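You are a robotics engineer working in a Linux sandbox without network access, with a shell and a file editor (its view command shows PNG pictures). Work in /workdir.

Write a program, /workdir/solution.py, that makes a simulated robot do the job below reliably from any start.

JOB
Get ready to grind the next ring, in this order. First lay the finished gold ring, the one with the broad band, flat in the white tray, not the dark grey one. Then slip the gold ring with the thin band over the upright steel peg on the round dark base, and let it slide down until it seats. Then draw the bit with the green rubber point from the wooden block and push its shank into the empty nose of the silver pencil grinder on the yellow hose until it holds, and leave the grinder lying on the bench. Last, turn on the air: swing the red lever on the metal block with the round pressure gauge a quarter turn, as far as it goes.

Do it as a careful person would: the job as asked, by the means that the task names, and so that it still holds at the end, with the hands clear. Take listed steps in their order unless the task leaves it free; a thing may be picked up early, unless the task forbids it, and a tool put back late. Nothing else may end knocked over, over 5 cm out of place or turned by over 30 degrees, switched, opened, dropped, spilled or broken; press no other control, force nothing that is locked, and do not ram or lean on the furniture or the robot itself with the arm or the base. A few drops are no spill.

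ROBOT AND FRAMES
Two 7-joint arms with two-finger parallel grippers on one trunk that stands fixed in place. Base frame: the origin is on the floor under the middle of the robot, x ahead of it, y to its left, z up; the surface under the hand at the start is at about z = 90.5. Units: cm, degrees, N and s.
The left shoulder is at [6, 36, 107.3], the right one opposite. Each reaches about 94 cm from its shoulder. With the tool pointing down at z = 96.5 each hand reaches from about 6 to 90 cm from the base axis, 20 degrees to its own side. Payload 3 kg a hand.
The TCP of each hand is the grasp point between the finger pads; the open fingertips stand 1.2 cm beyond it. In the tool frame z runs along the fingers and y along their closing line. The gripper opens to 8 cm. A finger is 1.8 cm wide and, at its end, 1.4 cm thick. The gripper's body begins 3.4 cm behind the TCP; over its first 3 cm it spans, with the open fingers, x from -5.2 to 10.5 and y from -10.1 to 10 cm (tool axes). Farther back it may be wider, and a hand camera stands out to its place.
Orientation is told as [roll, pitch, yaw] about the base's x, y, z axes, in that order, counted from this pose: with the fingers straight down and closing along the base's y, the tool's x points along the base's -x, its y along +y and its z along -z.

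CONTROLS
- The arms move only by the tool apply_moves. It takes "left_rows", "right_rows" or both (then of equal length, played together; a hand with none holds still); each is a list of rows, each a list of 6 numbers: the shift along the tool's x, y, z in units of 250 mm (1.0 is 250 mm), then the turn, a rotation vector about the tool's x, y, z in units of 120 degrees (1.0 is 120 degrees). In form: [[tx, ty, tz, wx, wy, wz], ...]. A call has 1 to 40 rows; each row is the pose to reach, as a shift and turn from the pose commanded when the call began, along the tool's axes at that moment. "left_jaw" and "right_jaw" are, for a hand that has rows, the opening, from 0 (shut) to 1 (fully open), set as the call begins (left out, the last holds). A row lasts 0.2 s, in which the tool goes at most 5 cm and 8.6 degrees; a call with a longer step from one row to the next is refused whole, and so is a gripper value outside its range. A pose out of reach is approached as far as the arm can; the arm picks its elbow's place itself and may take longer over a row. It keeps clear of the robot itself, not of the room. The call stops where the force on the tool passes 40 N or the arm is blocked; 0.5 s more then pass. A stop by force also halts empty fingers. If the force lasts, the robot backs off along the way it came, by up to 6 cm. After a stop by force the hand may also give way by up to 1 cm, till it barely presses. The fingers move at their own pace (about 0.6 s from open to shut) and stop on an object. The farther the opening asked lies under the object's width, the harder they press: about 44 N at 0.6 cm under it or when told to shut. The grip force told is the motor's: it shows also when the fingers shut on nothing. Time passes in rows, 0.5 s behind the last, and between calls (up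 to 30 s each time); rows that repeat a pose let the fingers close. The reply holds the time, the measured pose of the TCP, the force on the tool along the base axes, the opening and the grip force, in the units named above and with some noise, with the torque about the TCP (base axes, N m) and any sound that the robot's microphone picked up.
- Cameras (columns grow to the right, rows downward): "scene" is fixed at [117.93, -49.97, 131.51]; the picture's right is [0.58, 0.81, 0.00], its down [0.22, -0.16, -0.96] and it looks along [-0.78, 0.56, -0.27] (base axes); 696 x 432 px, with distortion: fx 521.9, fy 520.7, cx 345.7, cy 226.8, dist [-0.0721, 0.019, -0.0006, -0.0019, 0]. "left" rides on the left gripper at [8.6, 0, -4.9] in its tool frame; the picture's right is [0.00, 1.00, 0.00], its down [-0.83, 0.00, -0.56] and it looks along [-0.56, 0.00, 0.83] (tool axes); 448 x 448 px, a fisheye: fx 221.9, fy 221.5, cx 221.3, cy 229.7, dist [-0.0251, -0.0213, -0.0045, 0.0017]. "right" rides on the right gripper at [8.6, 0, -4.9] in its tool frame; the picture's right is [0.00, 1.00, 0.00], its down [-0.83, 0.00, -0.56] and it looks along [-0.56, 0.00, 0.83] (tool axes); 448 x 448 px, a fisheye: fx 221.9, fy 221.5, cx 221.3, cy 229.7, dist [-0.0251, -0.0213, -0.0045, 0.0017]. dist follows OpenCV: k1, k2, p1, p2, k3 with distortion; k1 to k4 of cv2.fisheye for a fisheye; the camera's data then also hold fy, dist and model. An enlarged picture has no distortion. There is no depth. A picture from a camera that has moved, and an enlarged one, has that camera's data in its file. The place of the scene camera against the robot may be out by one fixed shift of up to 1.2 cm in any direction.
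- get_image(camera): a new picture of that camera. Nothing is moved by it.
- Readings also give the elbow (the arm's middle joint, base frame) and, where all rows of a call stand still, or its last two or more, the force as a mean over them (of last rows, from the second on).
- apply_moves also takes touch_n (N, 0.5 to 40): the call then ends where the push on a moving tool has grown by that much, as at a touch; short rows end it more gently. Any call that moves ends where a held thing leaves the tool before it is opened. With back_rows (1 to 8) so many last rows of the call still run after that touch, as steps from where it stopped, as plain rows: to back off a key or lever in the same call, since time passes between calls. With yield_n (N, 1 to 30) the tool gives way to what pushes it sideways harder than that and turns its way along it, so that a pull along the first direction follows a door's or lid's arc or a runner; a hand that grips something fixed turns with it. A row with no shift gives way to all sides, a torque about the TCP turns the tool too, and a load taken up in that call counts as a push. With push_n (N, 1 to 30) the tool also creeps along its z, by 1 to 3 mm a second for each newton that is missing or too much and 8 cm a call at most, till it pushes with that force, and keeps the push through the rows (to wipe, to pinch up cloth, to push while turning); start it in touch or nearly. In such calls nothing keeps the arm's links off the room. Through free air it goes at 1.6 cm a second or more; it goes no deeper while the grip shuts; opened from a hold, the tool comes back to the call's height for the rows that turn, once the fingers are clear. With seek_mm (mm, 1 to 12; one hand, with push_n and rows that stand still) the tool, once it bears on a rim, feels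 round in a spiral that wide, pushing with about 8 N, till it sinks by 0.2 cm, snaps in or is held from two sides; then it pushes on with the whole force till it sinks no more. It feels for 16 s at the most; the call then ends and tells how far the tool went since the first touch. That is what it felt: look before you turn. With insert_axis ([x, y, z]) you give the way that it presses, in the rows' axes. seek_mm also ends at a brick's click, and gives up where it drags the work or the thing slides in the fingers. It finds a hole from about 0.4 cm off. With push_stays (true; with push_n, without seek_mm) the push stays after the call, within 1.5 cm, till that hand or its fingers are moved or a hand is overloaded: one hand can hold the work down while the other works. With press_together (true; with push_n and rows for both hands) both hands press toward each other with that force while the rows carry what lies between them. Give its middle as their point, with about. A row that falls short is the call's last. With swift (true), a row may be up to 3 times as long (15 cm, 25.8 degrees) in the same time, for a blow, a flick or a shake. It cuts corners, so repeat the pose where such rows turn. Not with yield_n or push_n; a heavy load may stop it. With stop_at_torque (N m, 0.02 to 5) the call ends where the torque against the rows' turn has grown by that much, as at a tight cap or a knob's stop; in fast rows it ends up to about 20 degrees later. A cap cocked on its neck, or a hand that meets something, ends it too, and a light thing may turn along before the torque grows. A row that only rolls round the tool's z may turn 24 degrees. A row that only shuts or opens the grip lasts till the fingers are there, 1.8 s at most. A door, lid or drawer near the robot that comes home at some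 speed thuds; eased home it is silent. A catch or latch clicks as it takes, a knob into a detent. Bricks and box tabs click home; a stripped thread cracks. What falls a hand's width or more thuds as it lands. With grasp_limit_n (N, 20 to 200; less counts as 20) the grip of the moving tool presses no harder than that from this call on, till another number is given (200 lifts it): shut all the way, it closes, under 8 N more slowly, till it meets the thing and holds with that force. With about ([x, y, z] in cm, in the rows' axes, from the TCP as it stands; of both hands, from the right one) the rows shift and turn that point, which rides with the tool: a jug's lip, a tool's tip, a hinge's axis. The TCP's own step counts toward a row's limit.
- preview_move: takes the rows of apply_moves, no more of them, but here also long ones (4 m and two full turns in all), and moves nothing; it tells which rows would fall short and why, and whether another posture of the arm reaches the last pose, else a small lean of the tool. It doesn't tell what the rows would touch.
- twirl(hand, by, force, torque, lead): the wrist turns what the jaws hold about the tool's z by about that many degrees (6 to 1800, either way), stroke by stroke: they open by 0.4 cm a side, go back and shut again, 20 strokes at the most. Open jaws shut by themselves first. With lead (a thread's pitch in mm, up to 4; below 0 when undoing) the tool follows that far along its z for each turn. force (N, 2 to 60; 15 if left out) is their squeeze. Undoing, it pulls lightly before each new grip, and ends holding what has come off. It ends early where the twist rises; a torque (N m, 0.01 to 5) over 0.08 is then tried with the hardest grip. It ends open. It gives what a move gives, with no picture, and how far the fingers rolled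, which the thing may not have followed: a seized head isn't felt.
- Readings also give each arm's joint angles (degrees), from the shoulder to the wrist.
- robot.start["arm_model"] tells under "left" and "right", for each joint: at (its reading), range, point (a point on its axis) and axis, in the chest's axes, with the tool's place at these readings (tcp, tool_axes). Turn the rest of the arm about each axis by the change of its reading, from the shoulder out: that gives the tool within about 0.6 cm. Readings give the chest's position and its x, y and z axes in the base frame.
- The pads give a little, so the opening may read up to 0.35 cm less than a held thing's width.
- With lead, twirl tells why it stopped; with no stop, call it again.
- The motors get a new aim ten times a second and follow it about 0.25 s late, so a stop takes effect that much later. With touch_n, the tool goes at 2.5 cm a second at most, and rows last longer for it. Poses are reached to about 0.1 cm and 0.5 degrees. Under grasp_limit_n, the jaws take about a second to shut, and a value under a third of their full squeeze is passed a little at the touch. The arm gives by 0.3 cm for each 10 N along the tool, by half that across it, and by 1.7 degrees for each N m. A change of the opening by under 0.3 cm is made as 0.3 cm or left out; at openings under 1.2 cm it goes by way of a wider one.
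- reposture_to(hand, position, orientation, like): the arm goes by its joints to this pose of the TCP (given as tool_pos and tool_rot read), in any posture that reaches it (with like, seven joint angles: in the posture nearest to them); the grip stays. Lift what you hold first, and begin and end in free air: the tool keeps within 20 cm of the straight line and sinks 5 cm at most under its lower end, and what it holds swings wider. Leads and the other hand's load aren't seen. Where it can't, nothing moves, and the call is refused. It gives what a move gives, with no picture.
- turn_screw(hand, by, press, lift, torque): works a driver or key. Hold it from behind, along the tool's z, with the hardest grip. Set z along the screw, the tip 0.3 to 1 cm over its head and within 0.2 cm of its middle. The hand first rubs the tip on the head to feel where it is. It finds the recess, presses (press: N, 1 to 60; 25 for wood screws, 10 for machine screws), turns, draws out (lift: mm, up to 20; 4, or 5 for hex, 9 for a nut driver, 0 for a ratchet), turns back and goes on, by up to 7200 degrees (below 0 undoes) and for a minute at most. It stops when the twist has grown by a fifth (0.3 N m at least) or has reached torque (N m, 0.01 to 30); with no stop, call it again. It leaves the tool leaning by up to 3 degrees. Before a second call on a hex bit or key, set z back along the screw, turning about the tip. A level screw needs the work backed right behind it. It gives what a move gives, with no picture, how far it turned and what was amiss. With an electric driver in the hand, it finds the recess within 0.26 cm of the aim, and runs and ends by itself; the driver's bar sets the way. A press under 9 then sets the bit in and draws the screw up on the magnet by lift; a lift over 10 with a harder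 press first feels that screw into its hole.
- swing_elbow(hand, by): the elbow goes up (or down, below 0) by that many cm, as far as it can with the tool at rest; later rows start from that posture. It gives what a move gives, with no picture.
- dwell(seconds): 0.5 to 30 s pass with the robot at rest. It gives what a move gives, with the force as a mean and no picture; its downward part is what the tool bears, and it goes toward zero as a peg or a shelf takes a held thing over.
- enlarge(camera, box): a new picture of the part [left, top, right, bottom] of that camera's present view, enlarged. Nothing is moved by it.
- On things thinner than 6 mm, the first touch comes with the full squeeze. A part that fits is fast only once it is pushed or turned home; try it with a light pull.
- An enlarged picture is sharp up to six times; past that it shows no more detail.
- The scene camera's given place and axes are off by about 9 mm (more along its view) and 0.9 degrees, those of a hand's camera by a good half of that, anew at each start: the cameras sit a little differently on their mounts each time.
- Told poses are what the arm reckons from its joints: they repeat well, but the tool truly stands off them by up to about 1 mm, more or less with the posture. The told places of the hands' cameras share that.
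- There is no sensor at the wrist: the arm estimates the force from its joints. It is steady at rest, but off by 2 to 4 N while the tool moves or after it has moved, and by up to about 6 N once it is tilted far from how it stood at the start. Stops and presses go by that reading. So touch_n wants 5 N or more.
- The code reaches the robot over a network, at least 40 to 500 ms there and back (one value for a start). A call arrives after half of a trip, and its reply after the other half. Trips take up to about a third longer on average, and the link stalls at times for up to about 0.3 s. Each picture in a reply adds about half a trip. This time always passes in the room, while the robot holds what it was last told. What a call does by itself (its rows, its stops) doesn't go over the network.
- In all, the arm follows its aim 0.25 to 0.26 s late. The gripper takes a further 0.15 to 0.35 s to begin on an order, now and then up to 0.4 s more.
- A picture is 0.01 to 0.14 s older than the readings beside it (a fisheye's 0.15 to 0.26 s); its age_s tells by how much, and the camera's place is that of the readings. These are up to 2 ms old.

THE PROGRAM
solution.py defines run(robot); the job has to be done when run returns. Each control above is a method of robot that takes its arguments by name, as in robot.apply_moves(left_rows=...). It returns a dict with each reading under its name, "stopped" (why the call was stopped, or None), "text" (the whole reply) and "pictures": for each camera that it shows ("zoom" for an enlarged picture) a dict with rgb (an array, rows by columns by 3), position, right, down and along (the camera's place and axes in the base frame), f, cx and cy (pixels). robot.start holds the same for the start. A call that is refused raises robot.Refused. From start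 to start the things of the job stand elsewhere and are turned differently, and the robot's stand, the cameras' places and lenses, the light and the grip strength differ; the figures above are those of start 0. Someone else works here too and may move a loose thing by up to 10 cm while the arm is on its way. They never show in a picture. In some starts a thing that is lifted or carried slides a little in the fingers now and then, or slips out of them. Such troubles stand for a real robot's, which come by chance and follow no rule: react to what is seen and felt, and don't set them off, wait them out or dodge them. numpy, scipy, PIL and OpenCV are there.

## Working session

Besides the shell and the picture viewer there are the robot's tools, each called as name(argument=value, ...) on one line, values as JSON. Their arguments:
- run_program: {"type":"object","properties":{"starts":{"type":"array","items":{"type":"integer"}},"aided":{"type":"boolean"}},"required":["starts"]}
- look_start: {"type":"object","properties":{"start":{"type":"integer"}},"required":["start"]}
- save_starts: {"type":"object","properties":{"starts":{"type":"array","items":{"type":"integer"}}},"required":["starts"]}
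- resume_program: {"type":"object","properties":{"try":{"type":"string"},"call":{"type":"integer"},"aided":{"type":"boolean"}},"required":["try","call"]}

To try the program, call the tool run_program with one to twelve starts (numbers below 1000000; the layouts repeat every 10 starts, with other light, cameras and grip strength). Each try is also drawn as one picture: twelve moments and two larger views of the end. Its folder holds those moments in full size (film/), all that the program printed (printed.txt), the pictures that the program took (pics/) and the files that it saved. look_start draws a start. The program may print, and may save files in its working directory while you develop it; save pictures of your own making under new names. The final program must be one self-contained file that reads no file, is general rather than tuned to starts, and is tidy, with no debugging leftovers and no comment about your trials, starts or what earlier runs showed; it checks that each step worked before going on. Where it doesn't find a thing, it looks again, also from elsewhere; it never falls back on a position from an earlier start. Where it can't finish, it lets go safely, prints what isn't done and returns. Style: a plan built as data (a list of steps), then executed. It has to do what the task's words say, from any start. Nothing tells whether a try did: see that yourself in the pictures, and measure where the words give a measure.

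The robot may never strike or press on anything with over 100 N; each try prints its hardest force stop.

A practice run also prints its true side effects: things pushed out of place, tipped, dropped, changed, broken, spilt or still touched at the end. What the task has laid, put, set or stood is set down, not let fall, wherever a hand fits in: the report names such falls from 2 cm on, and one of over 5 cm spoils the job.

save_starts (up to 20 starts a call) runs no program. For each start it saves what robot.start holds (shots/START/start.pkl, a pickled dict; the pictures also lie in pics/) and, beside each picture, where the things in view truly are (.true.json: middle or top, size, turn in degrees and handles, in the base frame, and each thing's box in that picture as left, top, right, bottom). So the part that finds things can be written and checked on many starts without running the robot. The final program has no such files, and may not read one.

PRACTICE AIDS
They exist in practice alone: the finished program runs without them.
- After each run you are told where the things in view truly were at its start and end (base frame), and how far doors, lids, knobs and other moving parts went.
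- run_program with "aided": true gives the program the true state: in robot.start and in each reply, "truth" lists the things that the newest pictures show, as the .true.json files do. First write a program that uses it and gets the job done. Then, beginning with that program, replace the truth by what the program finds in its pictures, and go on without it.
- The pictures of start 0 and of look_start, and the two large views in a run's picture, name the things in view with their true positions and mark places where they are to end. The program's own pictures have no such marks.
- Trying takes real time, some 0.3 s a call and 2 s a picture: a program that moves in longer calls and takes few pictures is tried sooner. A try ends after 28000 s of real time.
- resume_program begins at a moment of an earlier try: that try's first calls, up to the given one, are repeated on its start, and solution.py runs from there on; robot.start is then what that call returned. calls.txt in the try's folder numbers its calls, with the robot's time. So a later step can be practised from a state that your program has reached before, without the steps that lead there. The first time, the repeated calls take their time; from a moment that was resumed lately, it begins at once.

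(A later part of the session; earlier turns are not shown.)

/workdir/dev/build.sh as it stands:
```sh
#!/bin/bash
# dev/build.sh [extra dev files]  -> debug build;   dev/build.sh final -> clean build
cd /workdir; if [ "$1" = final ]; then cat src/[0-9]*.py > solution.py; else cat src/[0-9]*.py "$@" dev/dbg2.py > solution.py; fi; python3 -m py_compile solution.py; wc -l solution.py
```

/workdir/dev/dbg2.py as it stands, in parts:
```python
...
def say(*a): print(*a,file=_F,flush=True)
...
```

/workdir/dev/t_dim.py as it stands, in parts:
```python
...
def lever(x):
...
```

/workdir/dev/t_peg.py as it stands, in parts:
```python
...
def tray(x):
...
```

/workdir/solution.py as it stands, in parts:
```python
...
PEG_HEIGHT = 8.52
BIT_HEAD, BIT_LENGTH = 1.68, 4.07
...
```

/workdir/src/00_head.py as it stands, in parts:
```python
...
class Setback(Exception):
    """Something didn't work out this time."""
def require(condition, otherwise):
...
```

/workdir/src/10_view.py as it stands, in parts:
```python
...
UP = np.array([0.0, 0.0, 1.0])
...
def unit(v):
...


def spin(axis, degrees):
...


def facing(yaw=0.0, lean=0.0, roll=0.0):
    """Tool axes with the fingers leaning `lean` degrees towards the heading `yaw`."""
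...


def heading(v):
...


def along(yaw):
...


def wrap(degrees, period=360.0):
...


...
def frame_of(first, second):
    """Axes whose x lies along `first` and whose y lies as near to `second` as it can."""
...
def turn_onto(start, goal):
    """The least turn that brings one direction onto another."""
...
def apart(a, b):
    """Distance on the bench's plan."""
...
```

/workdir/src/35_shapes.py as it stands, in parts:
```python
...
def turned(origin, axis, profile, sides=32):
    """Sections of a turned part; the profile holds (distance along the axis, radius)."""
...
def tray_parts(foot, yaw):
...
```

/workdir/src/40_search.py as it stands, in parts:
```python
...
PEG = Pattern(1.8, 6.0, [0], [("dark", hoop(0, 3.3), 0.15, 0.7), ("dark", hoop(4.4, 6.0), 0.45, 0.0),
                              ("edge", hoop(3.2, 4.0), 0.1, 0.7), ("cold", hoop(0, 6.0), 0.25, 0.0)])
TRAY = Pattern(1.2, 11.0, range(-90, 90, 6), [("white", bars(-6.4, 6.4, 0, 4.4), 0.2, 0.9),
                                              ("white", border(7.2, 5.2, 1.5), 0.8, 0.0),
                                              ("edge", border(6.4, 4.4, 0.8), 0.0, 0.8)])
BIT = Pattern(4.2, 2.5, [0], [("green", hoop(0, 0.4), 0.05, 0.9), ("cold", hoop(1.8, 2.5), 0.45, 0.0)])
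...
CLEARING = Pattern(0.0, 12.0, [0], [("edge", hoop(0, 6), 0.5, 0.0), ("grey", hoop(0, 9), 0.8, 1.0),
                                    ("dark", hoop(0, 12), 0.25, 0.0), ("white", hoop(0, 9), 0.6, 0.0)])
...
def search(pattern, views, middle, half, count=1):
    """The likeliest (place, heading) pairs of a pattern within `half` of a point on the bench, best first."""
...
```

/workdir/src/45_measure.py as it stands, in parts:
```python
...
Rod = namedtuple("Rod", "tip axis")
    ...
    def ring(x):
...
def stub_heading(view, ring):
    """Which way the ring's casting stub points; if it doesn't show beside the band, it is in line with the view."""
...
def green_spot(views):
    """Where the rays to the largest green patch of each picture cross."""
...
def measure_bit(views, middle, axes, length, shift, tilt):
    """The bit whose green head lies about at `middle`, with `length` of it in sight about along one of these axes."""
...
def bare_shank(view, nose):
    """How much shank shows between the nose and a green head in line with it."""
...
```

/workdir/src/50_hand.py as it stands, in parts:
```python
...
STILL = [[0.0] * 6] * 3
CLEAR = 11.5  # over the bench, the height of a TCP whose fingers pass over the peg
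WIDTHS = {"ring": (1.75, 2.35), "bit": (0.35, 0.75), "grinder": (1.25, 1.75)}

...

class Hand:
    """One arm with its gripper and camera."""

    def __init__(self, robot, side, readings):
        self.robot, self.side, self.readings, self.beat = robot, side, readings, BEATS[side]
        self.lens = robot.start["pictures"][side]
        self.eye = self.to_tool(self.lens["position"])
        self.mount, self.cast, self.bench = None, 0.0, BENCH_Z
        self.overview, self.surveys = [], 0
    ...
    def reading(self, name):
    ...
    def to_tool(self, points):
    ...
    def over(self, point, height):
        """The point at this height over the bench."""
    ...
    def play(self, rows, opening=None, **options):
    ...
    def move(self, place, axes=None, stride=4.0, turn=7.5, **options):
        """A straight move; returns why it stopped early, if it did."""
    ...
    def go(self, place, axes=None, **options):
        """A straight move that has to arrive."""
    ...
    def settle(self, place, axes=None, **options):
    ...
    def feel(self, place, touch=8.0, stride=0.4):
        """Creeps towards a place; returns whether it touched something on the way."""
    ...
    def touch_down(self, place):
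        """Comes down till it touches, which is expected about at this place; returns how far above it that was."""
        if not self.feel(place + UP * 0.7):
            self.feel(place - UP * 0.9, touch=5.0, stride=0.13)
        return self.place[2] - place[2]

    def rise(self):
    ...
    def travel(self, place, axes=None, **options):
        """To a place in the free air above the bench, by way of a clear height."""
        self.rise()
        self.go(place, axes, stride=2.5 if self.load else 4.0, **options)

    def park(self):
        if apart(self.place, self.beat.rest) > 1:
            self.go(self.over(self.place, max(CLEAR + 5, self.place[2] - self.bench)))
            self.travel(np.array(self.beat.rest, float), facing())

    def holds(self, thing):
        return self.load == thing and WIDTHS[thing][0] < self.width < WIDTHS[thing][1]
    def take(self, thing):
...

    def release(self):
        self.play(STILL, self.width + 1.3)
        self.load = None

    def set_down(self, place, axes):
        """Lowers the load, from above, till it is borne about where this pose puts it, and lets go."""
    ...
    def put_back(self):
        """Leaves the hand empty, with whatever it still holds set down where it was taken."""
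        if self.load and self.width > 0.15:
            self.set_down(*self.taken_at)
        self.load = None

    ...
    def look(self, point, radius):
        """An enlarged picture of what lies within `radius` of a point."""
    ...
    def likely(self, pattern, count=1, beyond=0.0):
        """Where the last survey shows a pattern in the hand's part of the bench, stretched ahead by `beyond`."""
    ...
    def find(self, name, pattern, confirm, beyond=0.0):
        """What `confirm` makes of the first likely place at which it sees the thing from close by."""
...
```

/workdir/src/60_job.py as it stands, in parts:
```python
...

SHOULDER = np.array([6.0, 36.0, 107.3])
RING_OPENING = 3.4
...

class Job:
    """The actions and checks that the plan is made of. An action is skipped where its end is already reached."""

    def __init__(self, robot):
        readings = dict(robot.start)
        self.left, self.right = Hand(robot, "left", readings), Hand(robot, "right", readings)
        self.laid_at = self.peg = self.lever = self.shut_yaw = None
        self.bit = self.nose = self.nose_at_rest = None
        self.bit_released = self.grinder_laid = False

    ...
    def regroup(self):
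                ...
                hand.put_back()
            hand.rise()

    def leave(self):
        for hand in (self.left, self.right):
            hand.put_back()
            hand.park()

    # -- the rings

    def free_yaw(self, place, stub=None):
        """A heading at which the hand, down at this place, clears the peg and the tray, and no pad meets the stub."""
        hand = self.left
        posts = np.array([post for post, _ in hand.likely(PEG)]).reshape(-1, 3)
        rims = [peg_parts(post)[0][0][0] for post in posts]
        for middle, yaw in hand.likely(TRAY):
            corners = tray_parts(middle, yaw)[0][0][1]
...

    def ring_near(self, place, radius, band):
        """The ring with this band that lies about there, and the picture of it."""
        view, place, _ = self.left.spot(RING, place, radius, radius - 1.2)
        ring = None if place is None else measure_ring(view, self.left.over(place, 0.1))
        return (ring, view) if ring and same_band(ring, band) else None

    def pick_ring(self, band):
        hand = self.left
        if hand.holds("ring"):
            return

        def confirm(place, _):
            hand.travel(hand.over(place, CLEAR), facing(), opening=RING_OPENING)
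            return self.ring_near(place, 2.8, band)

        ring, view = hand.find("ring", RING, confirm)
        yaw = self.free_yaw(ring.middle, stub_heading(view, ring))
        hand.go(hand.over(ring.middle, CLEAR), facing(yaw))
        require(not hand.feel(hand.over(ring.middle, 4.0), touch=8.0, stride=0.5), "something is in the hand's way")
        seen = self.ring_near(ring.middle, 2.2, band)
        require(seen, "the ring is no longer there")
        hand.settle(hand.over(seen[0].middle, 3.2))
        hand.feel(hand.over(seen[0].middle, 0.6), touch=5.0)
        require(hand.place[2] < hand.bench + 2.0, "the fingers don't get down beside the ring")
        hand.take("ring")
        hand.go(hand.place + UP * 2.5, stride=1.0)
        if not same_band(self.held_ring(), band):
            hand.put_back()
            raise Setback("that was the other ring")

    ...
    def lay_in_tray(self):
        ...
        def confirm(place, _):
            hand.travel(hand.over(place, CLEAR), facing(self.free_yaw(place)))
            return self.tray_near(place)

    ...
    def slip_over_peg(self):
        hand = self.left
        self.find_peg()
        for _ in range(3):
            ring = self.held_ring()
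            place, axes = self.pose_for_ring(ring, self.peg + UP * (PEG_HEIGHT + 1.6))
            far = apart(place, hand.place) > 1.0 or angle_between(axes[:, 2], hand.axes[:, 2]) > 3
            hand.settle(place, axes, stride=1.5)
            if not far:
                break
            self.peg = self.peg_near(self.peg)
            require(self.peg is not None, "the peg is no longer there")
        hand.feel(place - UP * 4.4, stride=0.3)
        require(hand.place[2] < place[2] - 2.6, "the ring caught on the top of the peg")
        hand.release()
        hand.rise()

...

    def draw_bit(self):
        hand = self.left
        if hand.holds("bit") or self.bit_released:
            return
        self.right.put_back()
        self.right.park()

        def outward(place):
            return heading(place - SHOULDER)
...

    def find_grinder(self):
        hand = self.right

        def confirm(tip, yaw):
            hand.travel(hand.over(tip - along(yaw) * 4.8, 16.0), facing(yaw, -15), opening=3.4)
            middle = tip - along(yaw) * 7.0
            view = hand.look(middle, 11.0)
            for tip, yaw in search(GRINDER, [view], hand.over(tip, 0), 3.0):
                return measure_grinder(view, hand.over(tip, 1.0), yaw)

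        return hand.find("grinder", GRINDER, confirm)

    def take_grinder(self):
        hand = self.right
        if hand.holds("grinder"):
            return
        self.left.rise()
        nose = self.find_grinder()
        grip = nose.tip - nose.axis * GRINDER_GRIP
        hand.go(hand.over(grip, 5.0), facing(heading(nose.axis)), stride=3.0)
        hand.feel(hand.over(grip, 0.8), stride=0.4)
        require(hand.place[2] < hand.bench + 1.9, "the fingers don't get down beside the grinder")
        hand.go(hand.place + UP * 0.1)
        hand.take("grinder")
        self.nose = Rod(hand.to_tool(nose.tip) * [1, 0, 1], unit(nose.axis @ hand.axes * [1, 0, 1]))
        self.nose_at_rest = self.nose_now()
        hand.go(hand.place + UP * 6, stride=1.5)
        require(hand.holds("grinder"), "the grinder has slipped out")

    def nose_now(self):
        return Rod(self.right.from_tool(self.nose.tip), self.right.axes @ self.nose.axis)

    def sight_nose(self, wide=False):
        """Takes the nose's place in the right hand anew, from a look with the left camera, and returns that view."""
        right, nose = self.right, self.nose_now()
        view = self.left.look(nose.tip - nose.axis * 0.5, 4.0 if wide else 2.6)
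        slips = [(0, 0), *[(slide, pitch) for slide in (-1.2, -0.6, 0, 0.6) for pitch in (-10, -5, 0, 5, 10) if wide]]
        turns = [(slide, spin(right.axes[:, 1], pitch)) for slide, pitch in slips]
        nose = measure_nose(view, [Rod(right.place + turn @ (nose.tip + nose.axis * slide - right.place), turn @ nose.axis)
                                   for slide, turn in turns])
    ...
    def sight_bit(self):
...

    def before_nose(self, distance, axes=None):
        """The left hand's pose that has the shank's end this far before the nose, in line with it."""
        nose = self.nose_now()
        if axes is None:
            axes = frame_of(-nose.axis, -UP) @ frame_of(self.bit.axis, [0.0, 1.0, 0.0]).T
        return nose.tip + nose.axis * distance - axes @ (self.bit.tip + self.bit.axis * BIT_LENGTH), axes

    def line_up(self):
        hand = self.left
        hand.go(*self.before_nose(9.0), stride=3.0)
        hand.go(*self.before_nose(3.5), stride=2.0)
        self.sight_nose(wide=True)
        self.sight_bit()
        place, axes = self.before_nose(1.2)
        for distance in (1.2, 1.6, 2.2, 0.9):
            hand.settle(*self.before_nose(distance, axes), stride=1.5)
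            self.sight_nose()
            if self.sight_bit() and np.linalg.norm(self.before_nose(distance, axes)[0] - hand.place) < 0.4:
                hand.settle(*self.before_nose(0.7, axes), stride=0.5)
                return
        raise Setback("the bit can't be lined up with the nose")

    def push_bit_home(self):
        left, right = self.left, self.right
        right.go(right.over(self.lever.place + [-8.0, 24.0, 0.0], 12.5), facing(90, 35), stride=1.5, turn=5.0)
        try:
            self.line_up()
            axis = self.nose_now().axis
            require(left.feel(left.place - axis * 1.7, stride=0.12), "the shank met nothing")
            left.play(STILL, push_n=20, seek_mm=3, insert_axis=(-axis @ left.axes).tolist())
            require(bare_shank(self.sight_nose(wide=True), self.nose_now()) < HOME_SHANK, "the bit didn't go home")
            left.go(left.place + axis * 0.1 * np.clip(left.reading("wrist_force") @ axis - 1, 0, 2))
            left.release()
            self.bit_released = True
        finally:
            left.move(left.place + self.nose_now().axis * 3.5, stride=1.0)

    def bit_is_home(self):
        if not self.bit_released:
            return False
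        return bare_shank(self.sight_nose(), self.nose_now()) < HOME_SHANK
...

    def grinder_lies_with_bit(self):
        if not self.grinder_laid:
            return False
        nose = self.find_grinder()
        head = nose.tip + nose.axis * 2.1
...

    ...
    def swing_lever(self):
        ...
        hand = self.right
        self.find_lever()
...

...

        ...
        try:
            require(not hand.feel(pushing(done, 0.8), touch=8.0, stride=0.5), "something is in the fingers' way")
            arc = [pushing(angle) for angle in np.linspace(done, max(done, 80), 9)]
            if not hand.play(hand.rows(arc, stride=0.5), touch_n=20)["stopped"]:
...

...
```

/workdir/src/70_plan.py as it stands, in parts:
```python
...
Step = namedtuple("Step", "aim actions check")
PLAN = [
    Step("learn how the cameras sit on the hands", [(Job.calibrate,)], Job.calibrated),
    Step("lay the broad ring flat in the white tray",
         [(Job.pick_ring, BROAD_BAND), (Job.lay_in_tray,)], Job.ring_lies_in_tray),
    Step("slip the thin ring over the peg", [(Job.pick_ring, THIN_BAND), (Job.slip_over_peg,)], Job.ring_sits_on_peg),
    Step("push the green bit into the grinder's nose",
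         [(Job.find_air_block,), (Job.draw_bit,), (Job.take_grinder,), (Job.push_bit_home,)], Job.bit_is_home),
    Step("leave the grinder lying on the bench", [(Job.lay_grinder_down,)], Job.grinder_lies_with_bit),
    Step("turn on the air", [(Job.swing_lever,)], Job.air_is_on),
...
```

View /workdir/v/a.png

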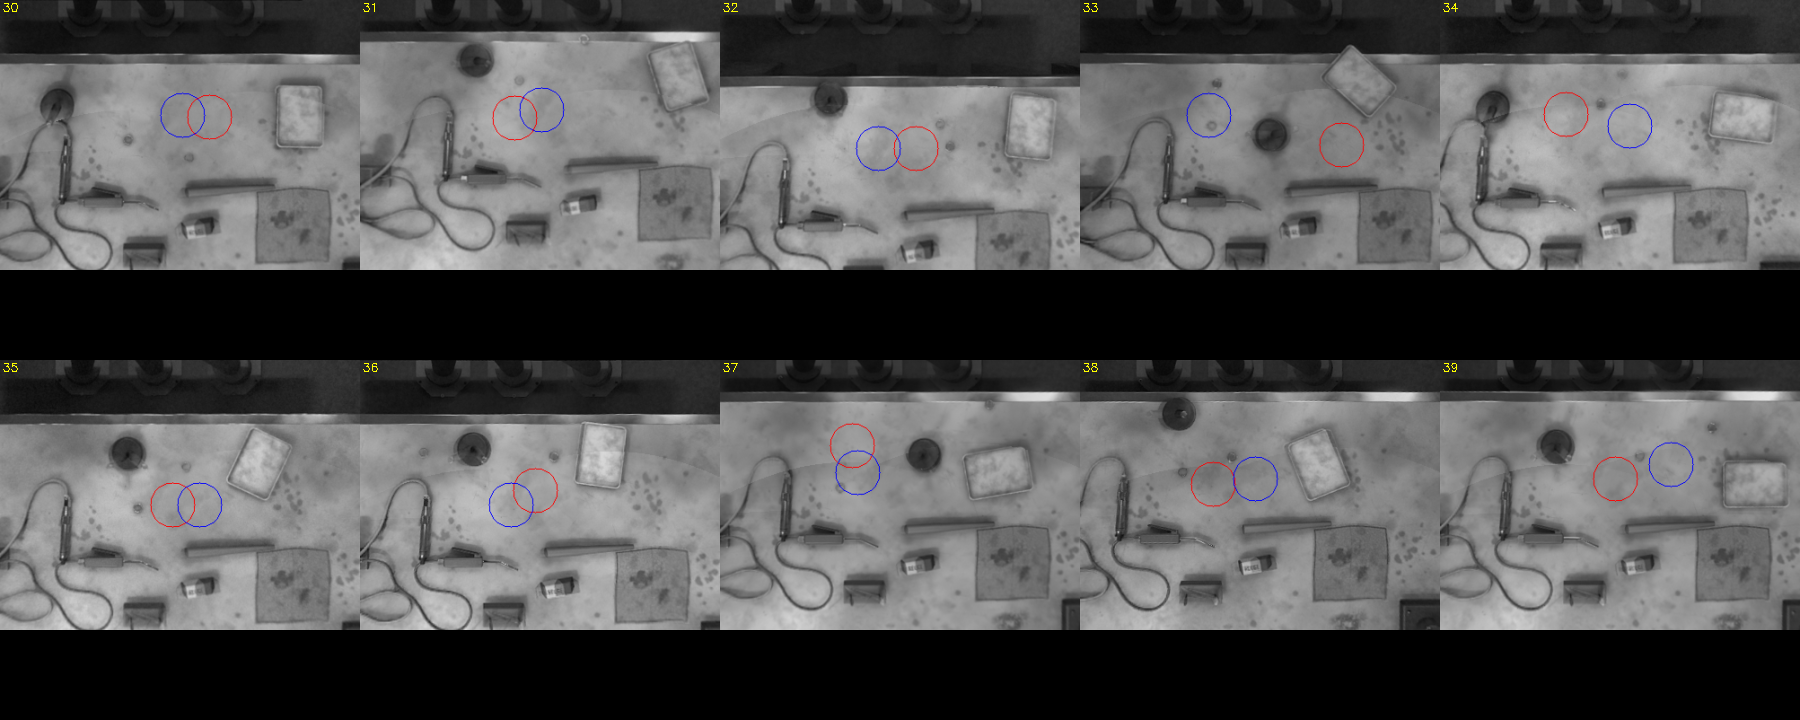

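```bash
cd /workdir && cat > dev/sub.py <<'E'
def sub(p,*pairs):
    s=open(p).read()
    for a,b in pairs:
        assert s.count(a)==1,(p,a,s.count(a))
        s=s.replace(a,b)
    open(p,'w').write(s)
def between(p,a,b,new):
    s=open(p).read(); assert s.count(a)==1,(a,s.count(a)); i=s.index(a); j=s.index(b,i+1)
    open(p,'w').write(s[:i]+new+s[j:])
E
python3 - <<'E'
exec(open('dev/sub.py').read())
J='src/60_job.py'; H='src/50_hand.py'
sub(H,
('''        self.rise()
        self.go(place, axes, stride=2.5 if self.load else 4.0, **options)
''','''        self.rise()
        if axes is not None and abs(heading(-axes[:, 0]) - heading(-self.axes[:, 0])) > 170:
            self.go(self.place, facing())
        self.go(place, axes, stride=2.5 if self.load else 4.0, **options)
'''),
('''"bit": (0.35, 0.75)''','''"bit": (0.15, 0.75)'''),
('''self.width > 0.15:''','''self.width > 0.1:'''),
('''    def release(self):''','''    def pinch(self, point, axes, opening):
        """Brings the open fingers down around a point on a surface; returns whether their tips got down to it."""
        place = pinching(point, axes)
        self.travel(self.over(place, CLEAR), axes, opening=opening)
        if not self.feel(place + UP * 2.5, stride=0.5):
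            self.settle(place + UP * 2.0)
            self.touch_down(place)
        return self.place[2] < place[2] + 0.3

    def release(self):'''),
('''class Hand:''','''def pinching(point, axes):
    """The TCP's place at which the lowest edge of the fingertips is on this point."""
    return point - axes @ [np.clip(-3 * axes[2, 0], -0.9, 0.9), 0, 1.2]


class Hand:'''),
('''            self.feel(place - UP * 0.9, touch=5.0, stride=0.13)
        return self.place[2] - place[2]
''','''            self.feel(place - UP * 0.9, touch=5.0, stride=0.13)
'''),
('''which is expected about at this place; returns how far above it that was.''','''which is expected about at this place.'''))

between(J,'SHOULDER =','class Job:','''SHOULDER, WRIST, REACH = np.array([6.0, 36.0, 107.3]), 21.0, 78.0
GRIPPER_BOXES = np.array([[(-5.2, -10, -30), (5.2, 10, -3.4)], [(0, -2.5, -30), (10.5, 2.5, -3.4)]])
RING_OPENING, BIT_OPENING = 3.4, 1.6
GRINDER_GRIP = 6.8  # from the nose, ahead of the throttle collar
HOME_SHANK = 1.55  # no more of the shank than this shows when the bit is home


def gap(points, low, high):
    """The least distance of points from a box."""
    return np.linalg.norm(np.maximum(np.maximum(low - points, points - high), 0), axis=1).min(initial=9.0)


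''')
between(J,'    # -- the rings','    def ring_near','''    # -- room for the left hand

    def roomiest(self, point, options, opening):
        """Of these (axes, cost) options for pinching at a point, the axes that keep best off the peg and the tray."""
        hand, things = self.left, [np.zeros((0, 3))]
        for post, _ in hand.likely(PEG):
            foot = self.peg if self.peg is not None and apart(self.peg, post) < 2.5 else hand.over(post, 0)
            things += [*turned(foot, UP, [(1.8, 3.55), *[(z, 0.65) for z in np.linspace(2, PEG_HEIGHT, 8)]])]
        for middle, yaw in hand.likely(TRAY):
            corners = tray_parts(hand.over(middle, 0), yaw)[0][0][1]
            things += [*np.linspace(corners, np.roll(corners, 1, 0), 20)]
        things, fingers = np.concatenate(things), np.array([0.9, opening / 2 + 1.4, 1.1])

        def merit(option):
            axes, cost = option
            place = pinching(point, axes)
            near = (things - place) @ axes
            spare = REACH - apart(place - axes[:, 2] * WRIST, SHOULDER)
            room = min(spare, *[gap(near, *box) for box in GRIPPER_BOXES])
            return 20 * min(room, 0.7) + min(room, 3) + 8 * min(gap(near, fingers * [-1, -1, -4], fingers), 1) - cost

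        return max(options, key=merit)[0]

    def upright(self, point, stub=None):
        """Axes with the fingers straight down that suit a ring at this point, so that no pad meets its stub."""
        options = [(facing(yaw), abs(yaw) / 200 + (0 if stub is None else max(abs(wrap(yaw - stub, 180)) - 20, 0) / 10))
                   for yaw in range(-90, 91, 10)]
        return self.roomiest(point, options, RING_OPENING)

    def clearing(self):
        """A bare spot on the bench, to put down what needs another grip."""
        for place, _ in search(CLEARING, self.left.overview, self.left.over((50, 24), 0), np.array([8, 16])):
            return place
        raise Setback("the bench has no bare spot")

    # -- the rings

''')
sub(J,
('''        yaw = self.free_yaw(ring.middle, stub_heading(view, ring))
        hand.go(hand.over(ring.middle, CLEAR), facing(yaw))
        require(not hand.feel(hand.over(ring.middle, 4.0), touch=8.0, stride=0.5), "something is in the hand's way")
''','''        hand.go(hand.over(ring.middle, CLEAR), self.upright(hand.over(ring.middle, 0), stub_heading(view, ring)))
        require(not hand.feel(hand.over(ring.middle, 4.0), stride=0.5), "something is in the hand's way")
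'''),
('''        hand.feel(hand.over(seen[0].middle, 0.6), touch=5.0)
''','''        hand.touch_down(hand.over(seen[0].middle, 1.2))
'''),
('facing(self.free_yaw(place)))','self.upright(hand.over(place, 0.3)))'),
('hand.feel(place - UP * 4.4, stride=0.3)','hand.feel(place - UP * 4.4, touch=6.0, stride=0.3)'),
('''        self.bit_released = self.grinder_laid = False''','''        self.shank_entered = self.grinder_laid = False'''),
('''touch=8.0, stride=0.5), "something is in the fingers' way")
            arc''','''stride=0.5), "something is in the fingers' way")
            arc'''))
between(J,'    def draw_bit','    def find_grinder','''    def bit_near(self, place, _=None):
        """The bit that stands or lies about there, from looks from two sides."""
        hand, outward = self.left, heading(place - SHOULDER)
        for _ in range(2):
            views = []
            for side in (-35, 35):
                hand.travel(hand.over(place, 12.5) - 3 * along(outward), facing(outward + side, 15), opening=2.5)
                views.append(hand.look(place, 4.2))
            place, aim = green_spot(views), place
            if place is None or np.linalg.norm(place - aim) > 8:
                return None
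            if place[2] > hand.bench + 3.2:
                return measure_bit(views, place, [-UP], BIT_STANDING, shift=0.2, tilt=0.05)
            if np.linalg.norm(place - aim) < 1.5:
                break
        return measure_bit(views, place, map(along, range(0, 360, 15)), BIT_LENGTH, shift=0.35, tilt=0.12)

    def take_bit(self):
        hand = self.left
        if hand.holds("bit"):
            return
        self.put_grinder_back()
        self.right.park()
        bit = hand.find("green bit", BIT, self.bit_near, beyond=18.0)
        if bit.axis[2] < -0.8:
            self.draw_bit(bit)
        else:
            self.pick_bit_up(self.move_bit_clear(bit))
        hand.go(hand.over(hand.place, CLEAR + 2), stride=2.0)
        require(hand.holds("bit"), "the bit has slipped out")

    def grip_bit(self, bit):
        hand = self.left
        hand.take("bit")
        self.bit = Rod(hand.to_tool(bit.tip) * [1, 0, 1], unit(bit.axis @ hand.axes * [1, 0, 1]))

    def draw_bit(self, bit):
        hand = self.left
        hand.go(bit.tip + UP * 2.8, facing(heading(bit.tip - SHOULDER), 22), stride=2.5)
        head = bit.tip + bit.axis * 0.95
        bit = measure_bit([hand.look(head, 2.5)], head, [bit.axis], BIT_STANDING, shift=0.12, tilt=0.02)
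        require(bit, "the bit is no longer there")
        grip = bit.tip + bit.axis * 0.75
        hand.settle(grip + UP * 2.5)
        require(not hand.feel(grip), "something is in the fingers' way")
        self.grip_bit(bit)
        hand.go(hand.place - hand.axes @ self.bit.axis * 3.0, stride=0.5)

    def move_bit_clear(self, bit):
        """Takes a lying bit wherever the fingers fit, and lays it on a bare spot with its shank to the right."""
        hand, clearing = self.left, self.clearing()
        options = [(facing(yaw, lean), abs(yaw) / 100 + abs(lean) / 10) for lean in (0, -20, 20, -35)
                   for yaw in heading(bit.axis) + np.array([-360, -180, 0, 180]) if abs(yaw) < 140]
        for length in (1.0, 2.2, 3.4, 0.2):
            point = hand.over(bit.tip + bit.axis * length, 0)
            if hand.pinch(point, self.roomiest(point, options, BIT_OPENING), BIT_OPENING):
                break
        else:
            raise Setback("the fingers don't get down beside the bit")
        self.grip_bit(bit)
        turn = spin(UP, -90 - heading(hand.axes @ self.bit.axis))
        place, axes = clearing + turn @ (hand.place - hand.over(bit.tip + bit.axis, 0)), turn @ hand.axes
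        require(hand.set_down(place, axes), "the bit has slipped out")
        bit = self.bit_near(clearing)
        require(bit, "the bit has rolled away")
        return bit

    def pick_bit_up(self, bit):
        """Takes a lying bit by its head, with the fingers leaning towards its shank."""
        reached = self.left.pinch(self.left.over(bit.tip + bit.axis * 0.8, 0), facing(heading(-bit.axis), -22), BIT_OPENING)
        require(reached, "the fingers don't get down beside the bit")
        self.grip_bit(bit)

''')
between(J,'    def take_grinder','    def nose_now','''    def take_grinder(self):
        hand = self.right
        if hand.holds("grinder"):
            return
        self.left.park()
        nose = self.find_grinder()
        grip = nose.tip - nose.axis * GRINDER_GRIP
        hand.go(hand.over(grip, 5.0), facing(heading(nose.axis)), stride=3.0)
        hand.touch_down(hand.over(grip, 1.2))
        require(hand.place[2] < hand.bench + 1.9, "the fingers don't get down beside the grinder")
        hand.go(hand.place + UP * 0.1)
        hand.take("grinder")
        self.nose = Rod(hand.to_tool(nose.tip) * [1, 0, 1], unit(nose.axis @ hand.axes * [1, 0, 1]))
        self.nose_at_rest = self.nose_at_rest or self.nose_now()
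        hand.go(hand.place + UP * 6, stride=1.5)
        require(hand.holds("grinder"), "the grinder has slipped out")

    def put_grinder_back(self):
        """Lays a held grinder where it first lay; returns whether it was held till it lay."""
        if not self.right.holds("grinder"):
            return False
        self.left.park()
        rest, level = self.nose_at_rest, facing(heading(self.nose_at_rest.axis))
        axes = turn_onto(level @ self.nose.axis, rest.axis) @ level
        return self.right.set_down(rest.tip - axes @ self.nose.tip, axes)

''')
between(J,'    def before_nose','    def grinder_lies_with_bit','''    def before_nose(self, distance, axes=None):
        """The left hand's pose that has the shank's end this far before the nose, in line with it."""
        nose = self.nose_now()
        if axes is None:
            axes = frame_of(-nose.axis, [0.0, 0.57, -0.82]) @ frame_of(self.bit.axis, [0.0, 1.0, 0.0]).T
        return nose.tip + nose.axis * distance - axes @ (self.bit.tip + self.bit.axis * BIT_LENGTH), axes

    def line_up(self):
        """A bit held along the fingers meets the nose from the left; one held across them meets it from ahead."""
        left, right = self.left, self.right
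        if self.bit.axis[2] > 0.7:
            right.go(right.over(self.lever.place + [-8, 24, 0], 12.5), facing(90, 35), stride=1.5, turn=5.0)
        else:
            right.go(right.over(self.lever.place + [-11, 26, 0], 16.0), facing(0, 0, 50), stride=1.5, turn=5.0)
        place, axes = self.before_nose(3.5)
        left.go(place - axes[:, 2] * 6, axes, stride=3.0)
        left.go(place, stride=2.0)
        self.sight_nose(wide=True)
        self.sight_bit()
        _, axes = self.before_nose(1.2)
        for distance in (1.2, 1.6, 2.2, 0.9):
            left.settle(*self.before_nose(distance, axes), stride=1.5)
            self.sight_nose()
            if self.sight_bit() and np.linalg.norm(self.before_nose(distance, axes)[0] - left.place) < 0.4:
                left.settle(*self.before_nose(0.7, axes), stride=0.5)
                return
        raise Setback("the bit can't be lined up with the nose")

    def push_bit_home(self):
        hand = self.left
        self.line_up()
        axis = self.nose_now().axis
        try:
            require(hand.feel(hand.place - axis * 1.7, touch=6.0, stride=0.12), "the shank met nothing")
            self.shank_entered = True
            hand.play(STILL, push_n=20, seek_mm=3, insert_axis=(-axis @ hand.axes).tolist())
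            require(bare_shank(self.sight_nose(wide=True), self.nose_now()) < HOME_SHANK, "the bit didn't go home")
            hand.go(hand.place + axis * 0.1 * np.clip(hand.reading("wrist_force") @ axis - 1, 0, 2))
            hand.release()
        finally:
            hand.move(hand.place + self.nose_now().axis * 3.0, stride=1.0)

    def bit_is_home(self):
        if self.left.load or not self.shank_entered:
            return False
        if self.right.holds("grinder"):
            self.shank_entered = bare_shank(self.sight_nose(), self.nose_now()) < HOME_SHANK
        else:
            self.left.park()
            self.shank_entered = self.lying_grinder_has_bit()
        return self.shank_entered

    def lay_grinder_down(self):
        self.take_grinder()
        require(self.put_grinder_back(), "the grinder slipped out")
        self.grinder_laid = True

''')
sub(J,('''    def grinder_lies_with_bit(self):
        if not self.grinder_laid:
            return False
        nose''','''    def grinder_is_laid(self):
        return self.grinder_laid and self.lying_grinder_has_bit()

    def lying_grinder_has_bit(self):
        nose'''))
sub(H,('''        if apart(self.place, self.beat.rest) > 1:
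            self.go(self.over(self.place, max(CLEAR + 5, self.place[2] - self.bench)))
''','''        if apart(self.place, self.beat.rest) > 1:
            self.rise()
            if self.place[2] < self.beat.rest[2] + 5:
                self.go(self.place - self.axes[:, 2] * 6, stride=2.5)
'''))
sub('src/70_plan.py',('(Job.draw_bit,)','(Job.take_bit,)'),('Job.grinder_lies_with_bit','Job.grinder_is_laid'))
E
cat > dev/x_dropbit.py <<'E'


# ---- dev: let the bit fall somewhere, then carry on
def _drop(job):
    h=job.left; r=np.random.default_rng(int(abs(h.lens['f'])*1000))
    p=h.over(job.lever.place+[r.uniform(-18,4),r.uniform(26,55),0],r.uniform(11,19))
    h.go(p,facing(r.uniform(-30,30),r.uniform(-10,20),r.uniform(-55,0))); h.release(); say('DROP',p); job.regroup(); job.dropped=True
PLAN[1:3]=[Step('drop',[(Job.find_air_block,),(Job.take_bit,),(_drop,)],lambda j:hasattr(j,'dropped'))]
del PLAN[-1]
TRIES=3
E
dev/build.sh dev/x_dropbit.py
```

```text
1474 solution.py
```

run_program(starts=[40,41], aided=true)

```text
start 40: the program ran to its end; ended at 310 s after 178 calls; force stops 0; side effects: rubber bit tipped; picture: runs/017_start40/film.png
truly, at the start (base frame, cm): broad cast ring middle [56.2, 8.3, 90.8], turned -55.0 degrees; white ring tray top [50.7, 46.3, 90.8], turned 179.0 degrees; rough ring middle [60.1, 21.9, 90.7], turned -97.0 degrees; steel ring peg top [48.2, -7.0, 94.4], turned 179.0 degrees; pencil air grinder middle [62.5, -5.2, 91.5], turned 80.0 degrees; red air cock middle [69.0, -28.7, 96.7], turned to 0.0 degrees (shut 0.0, open 90.0); wooden ring stick middle [66.8, 31.0, 91.6], turned 94.0 degrees; red rouge bar middle [75.0, 24.0, 91.6], turned 100.0 degrees; cotton polishing mop middle [71.0, -45.5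, 102.0], turned to 0.0 degrees (shut 0.0, open 360.0); white ring tray middle [50.7, 46.3, 91.3], turned 179.0 degrees; steel ring peg middle [48.2, -7.0, 94.7], turned 179.0 degrees; white felt bob middle [81.0, 15.0, 93.5], turned 90.0 degrees; knurled throttle collar middle [60.2, -5.1, 91.4], turned to 0.0 degrees (shut 0.0, open 90.0)
truly, at the end (base frame, cm): broad cast ring middle [56.2, 8.3, 90.8], turned -55.0 degrees; white ring tray top [50.7, 46.3, 90.8], turned 179.0 degrees; rough ring middle [60.1, 21.9, 90.7], turned -97.0 degrees; steel ring peg top [48.2, -7.0, 94.4], turned 179.0 degrees; pencil air grinder middle [62.5, -5.2, 91.5], turned 80.0 degrees; red air cock middle [69.0, -28.7, 96.7], turned to 0.0 degrees (shut 0.0, open 90.0); white ring tray middle [50.7, 46.3, 91.3], turned 179.0 degrees; wooden ring stick middle [66.8, 31.0, 91.6], turned 94.0 degrees; red rouge bar middle [75.0, 24.0, 91.6], turned 100.0 degrees; yellow polishing cloth middle [75.2, 45.3, 90.6], its own corners [[84.0, 36.8, 90.6], [83.6, 53.6, 90.7], [66.9, 53.4, 90.8], [67.2, 36.7, 90.6]], 100% lying open; vice jaw middle [38.2, -57.0, 97.5], slid to -0.0 (shut 0.0, open 8.0); steel ring peg middle [48.2, -7.0, 94.7], turned 179.0 degrees; cotton polishing mop middle [71.0, -45.5, 102.0], turned to 0.0 degrees (shut 0.0, open 360.0); white felt bob middle [81.0, 15.4, 93.5], turned 90.0 degrees; vice screw bar middle [30.7, -57.0, 95.1], turned to -0.0 degrees (shut 0.0, open 200.0); blow gun trigger middle [67.2, 3.7, 91.4], turned to -0.0 degrees (shut 0.0, open 14.0)
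truly, parts that move: red air cock turns from 0 (shut) to 90 (open) degrees: 0 at the start, 0 to 0 on the way, 0 at the end; cotton polishing mop turns from 0 (shut) to 360 (open) degrees: 0 at the start, 0 to 0 on the way, 0 at the end; knurled throttle collar turns from 0 (shut) to 90 (open) degrees: 0 at the start, 0 to 0 on the way, 0 at the end; vice jaw slides from 0 (shut) to 80 (open) mm: -0 at the start, -0 to -0 on the way, -0 at the end; vice screw bar turns from 0 (shut) to 200 (open) degrees: -0 at the start, -0 to -0 on the way, -0 at the end; blow gun trigger turns from 0 (shut) to 14 (open) degrees: -0 at the start, -0 to -0 on the way, -0 at the end; press ram slides from 0 (shut) to 42 (open) mm: 0 at the start, 0 to 0 on the way, 0 at the end; bench scale tare button slides from 0 (shut) to 2 (open) mm: -0 at the start, -0 to -0 on the way, -0 at the end
Setback while trying to push the green bit into the grinder's nose: the green bit can't be found
Setback while trying to push the green bit into the grinder's nose: the green bit can't be found
Setback while trying to push the green bit into the grinder's nose: the green bit can't be found
Not done: push the green bit into the grinder's nose; leave the grinder lying on the bench

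start 41: the program ran to its end; ended at 346 s after 226 calls; force stops 0; side effects: rubber bit tipped; picture: runs/017_start41/film.png
truly, at the start (base frame, cm): broad cast ring middle [33.7, 30.2, 90.8], turned 93.0 degrees; white ring tray top [41.9, 50.5, 90.8], turned -162.0 degrees; rough ring middle [42.9, 15.4, 90.7], turned -112.0 degrees; steel ring peg top [38.4, 5.8, 94.4], turned -19.0 degrees; pencil air grinder middle [57.5, -0.2, 91.5], turned 80.0 degrees; red air cock middle [64.0, -23.7, 96.7], turned to 0.0 degrees (shut 0.0, open 90.0); cotton polishing mop middle [66.0, -40.5, 102.0], turned to 0.0 degrees (shut 0.0, open 360.0); yellow grinder hose middle [66.3, -11.8, 91.8]; knurled throttle collar middle [55.2, -0.1, 91.4], turned to 0.0 degrees (shut 0.0, open 90.0); wooden ring stick middle [61.8, 36.0, 91.6], turned 94.0 degrees; blue blow gun hose middle [71.8, 0.2, 91.0]; red rouge bar middle [70.0, 29.0, 91.6], turned 100.0 degrees; blow gun trigger middle [62.2, 8.7, 91.4], turned to -0.0 degrees (shut 0.0, open 14.0); blue blow gun middle [64.6, 11.5, 91.4], turned 90.0 degrees
truly, at the end (base frame, cm): broad cast ring middle [33.7, 30.2, 90.8], turned 93.0 degrees; white ring tray top [41.9, 50.5, 90.8], turned -162.0 degrees; rough ring middle [42.9, 15.4, 90.7], turned -112.0 degrees; steel ring peg top [38.4, 5.8, 94.4], turned -19.0 degrees; pencil air grinder middle [57.6, -0.4, 91.5], turned 80.0 degrees; red air cock middle [64.0, -23.7, 96.7], turned to 0.0 degrees (shut 0.0, open 90.0); green rubber point middle [47.1, 30.3, 90.8], turned -17.0 degrees; wooden ring stick middle [61.8, 36.0, 91.6], turned 94.0 degrees; red rouge bar middle [70.0, 29.0, 91.6], turned 100.0 degrees; white ring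 tray middle [41.9, 50.5, 91.3], turned -162.0 degrees; yellow polishing cloth middle [70.2, 50.3, 90.6], its own corners [[79.0, 41.8, 90.6], [78.6, 58.6, 90.7], [61.9, 58.4, 90.8], [62.2, 41.7, 90.6]], 100% lying open; white felt bob middle [76.0, 20.1, 93.5], turned 92.0 degrees; cotton polishing mop middle [66.0, -40.5, 102.0], turned to 0.0 degrees (shut 0.0, open 360.0); vice jaw middle [33.2, -52.0, 97.5], slid to -0.0 (shut 0.0, open 8.0); blow gun trigger middle [62.4, 8.6, 91.4], turned to -0.0 degrees (shut 0.0, open 14.0); blue blow gun middle [64.8, 11.4, 91.4], turned 89.0 degrees
truly, parts that move: red air cock turns from 0 (shut) to 90 (open) degrees: 0 at the start, 0 to 0 on the way, 0 at the end; cotton polishing mop turns from 0 (shut) to 360 (open) degrees: 0 at the start, 0 to 0 on the way, 0 at the end; knurled throttle collar turns from 0 (shut) to 90 (open) degrees: 0 at the start, 0 to 0 on the way, 0 at the end; blow gun trigger turns from 0 (shut) to 14 (open) degrees: -0 at the start, -0 to -0 on the way, -0 at the end; vice jaw slides from 0 (shut) to 80 (open) mm: -0 at the start, -0 to -0 on the way, -0 at the end; vice screw bar turns from 0 (shut) to 200 (open) degrees: -0 at the start, -0 to -0 on the way, -0 at the end; press ram slides from 0 (shut) to 42 (open) mm: 0 at the start, 0 to 0 on the way, 0 at the end; bench scale tare button slides from 0 (shut) to 2 (open) mm: -0 at the start, -0 to -0 on the way, -0 at the end
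Setback while trying to push the green bit into the grinder's nose: the bit can't be lined up with the nose
Setback while trying to push the green bit into the grinder's nose: the bit can't be lined up with the nose
Setback while trying to push the green bit into the grinder's nose: the bit can't be lined up with the nose
Not done: push the green bit into the grinder's nose; leave the grinder lying on the bench
```

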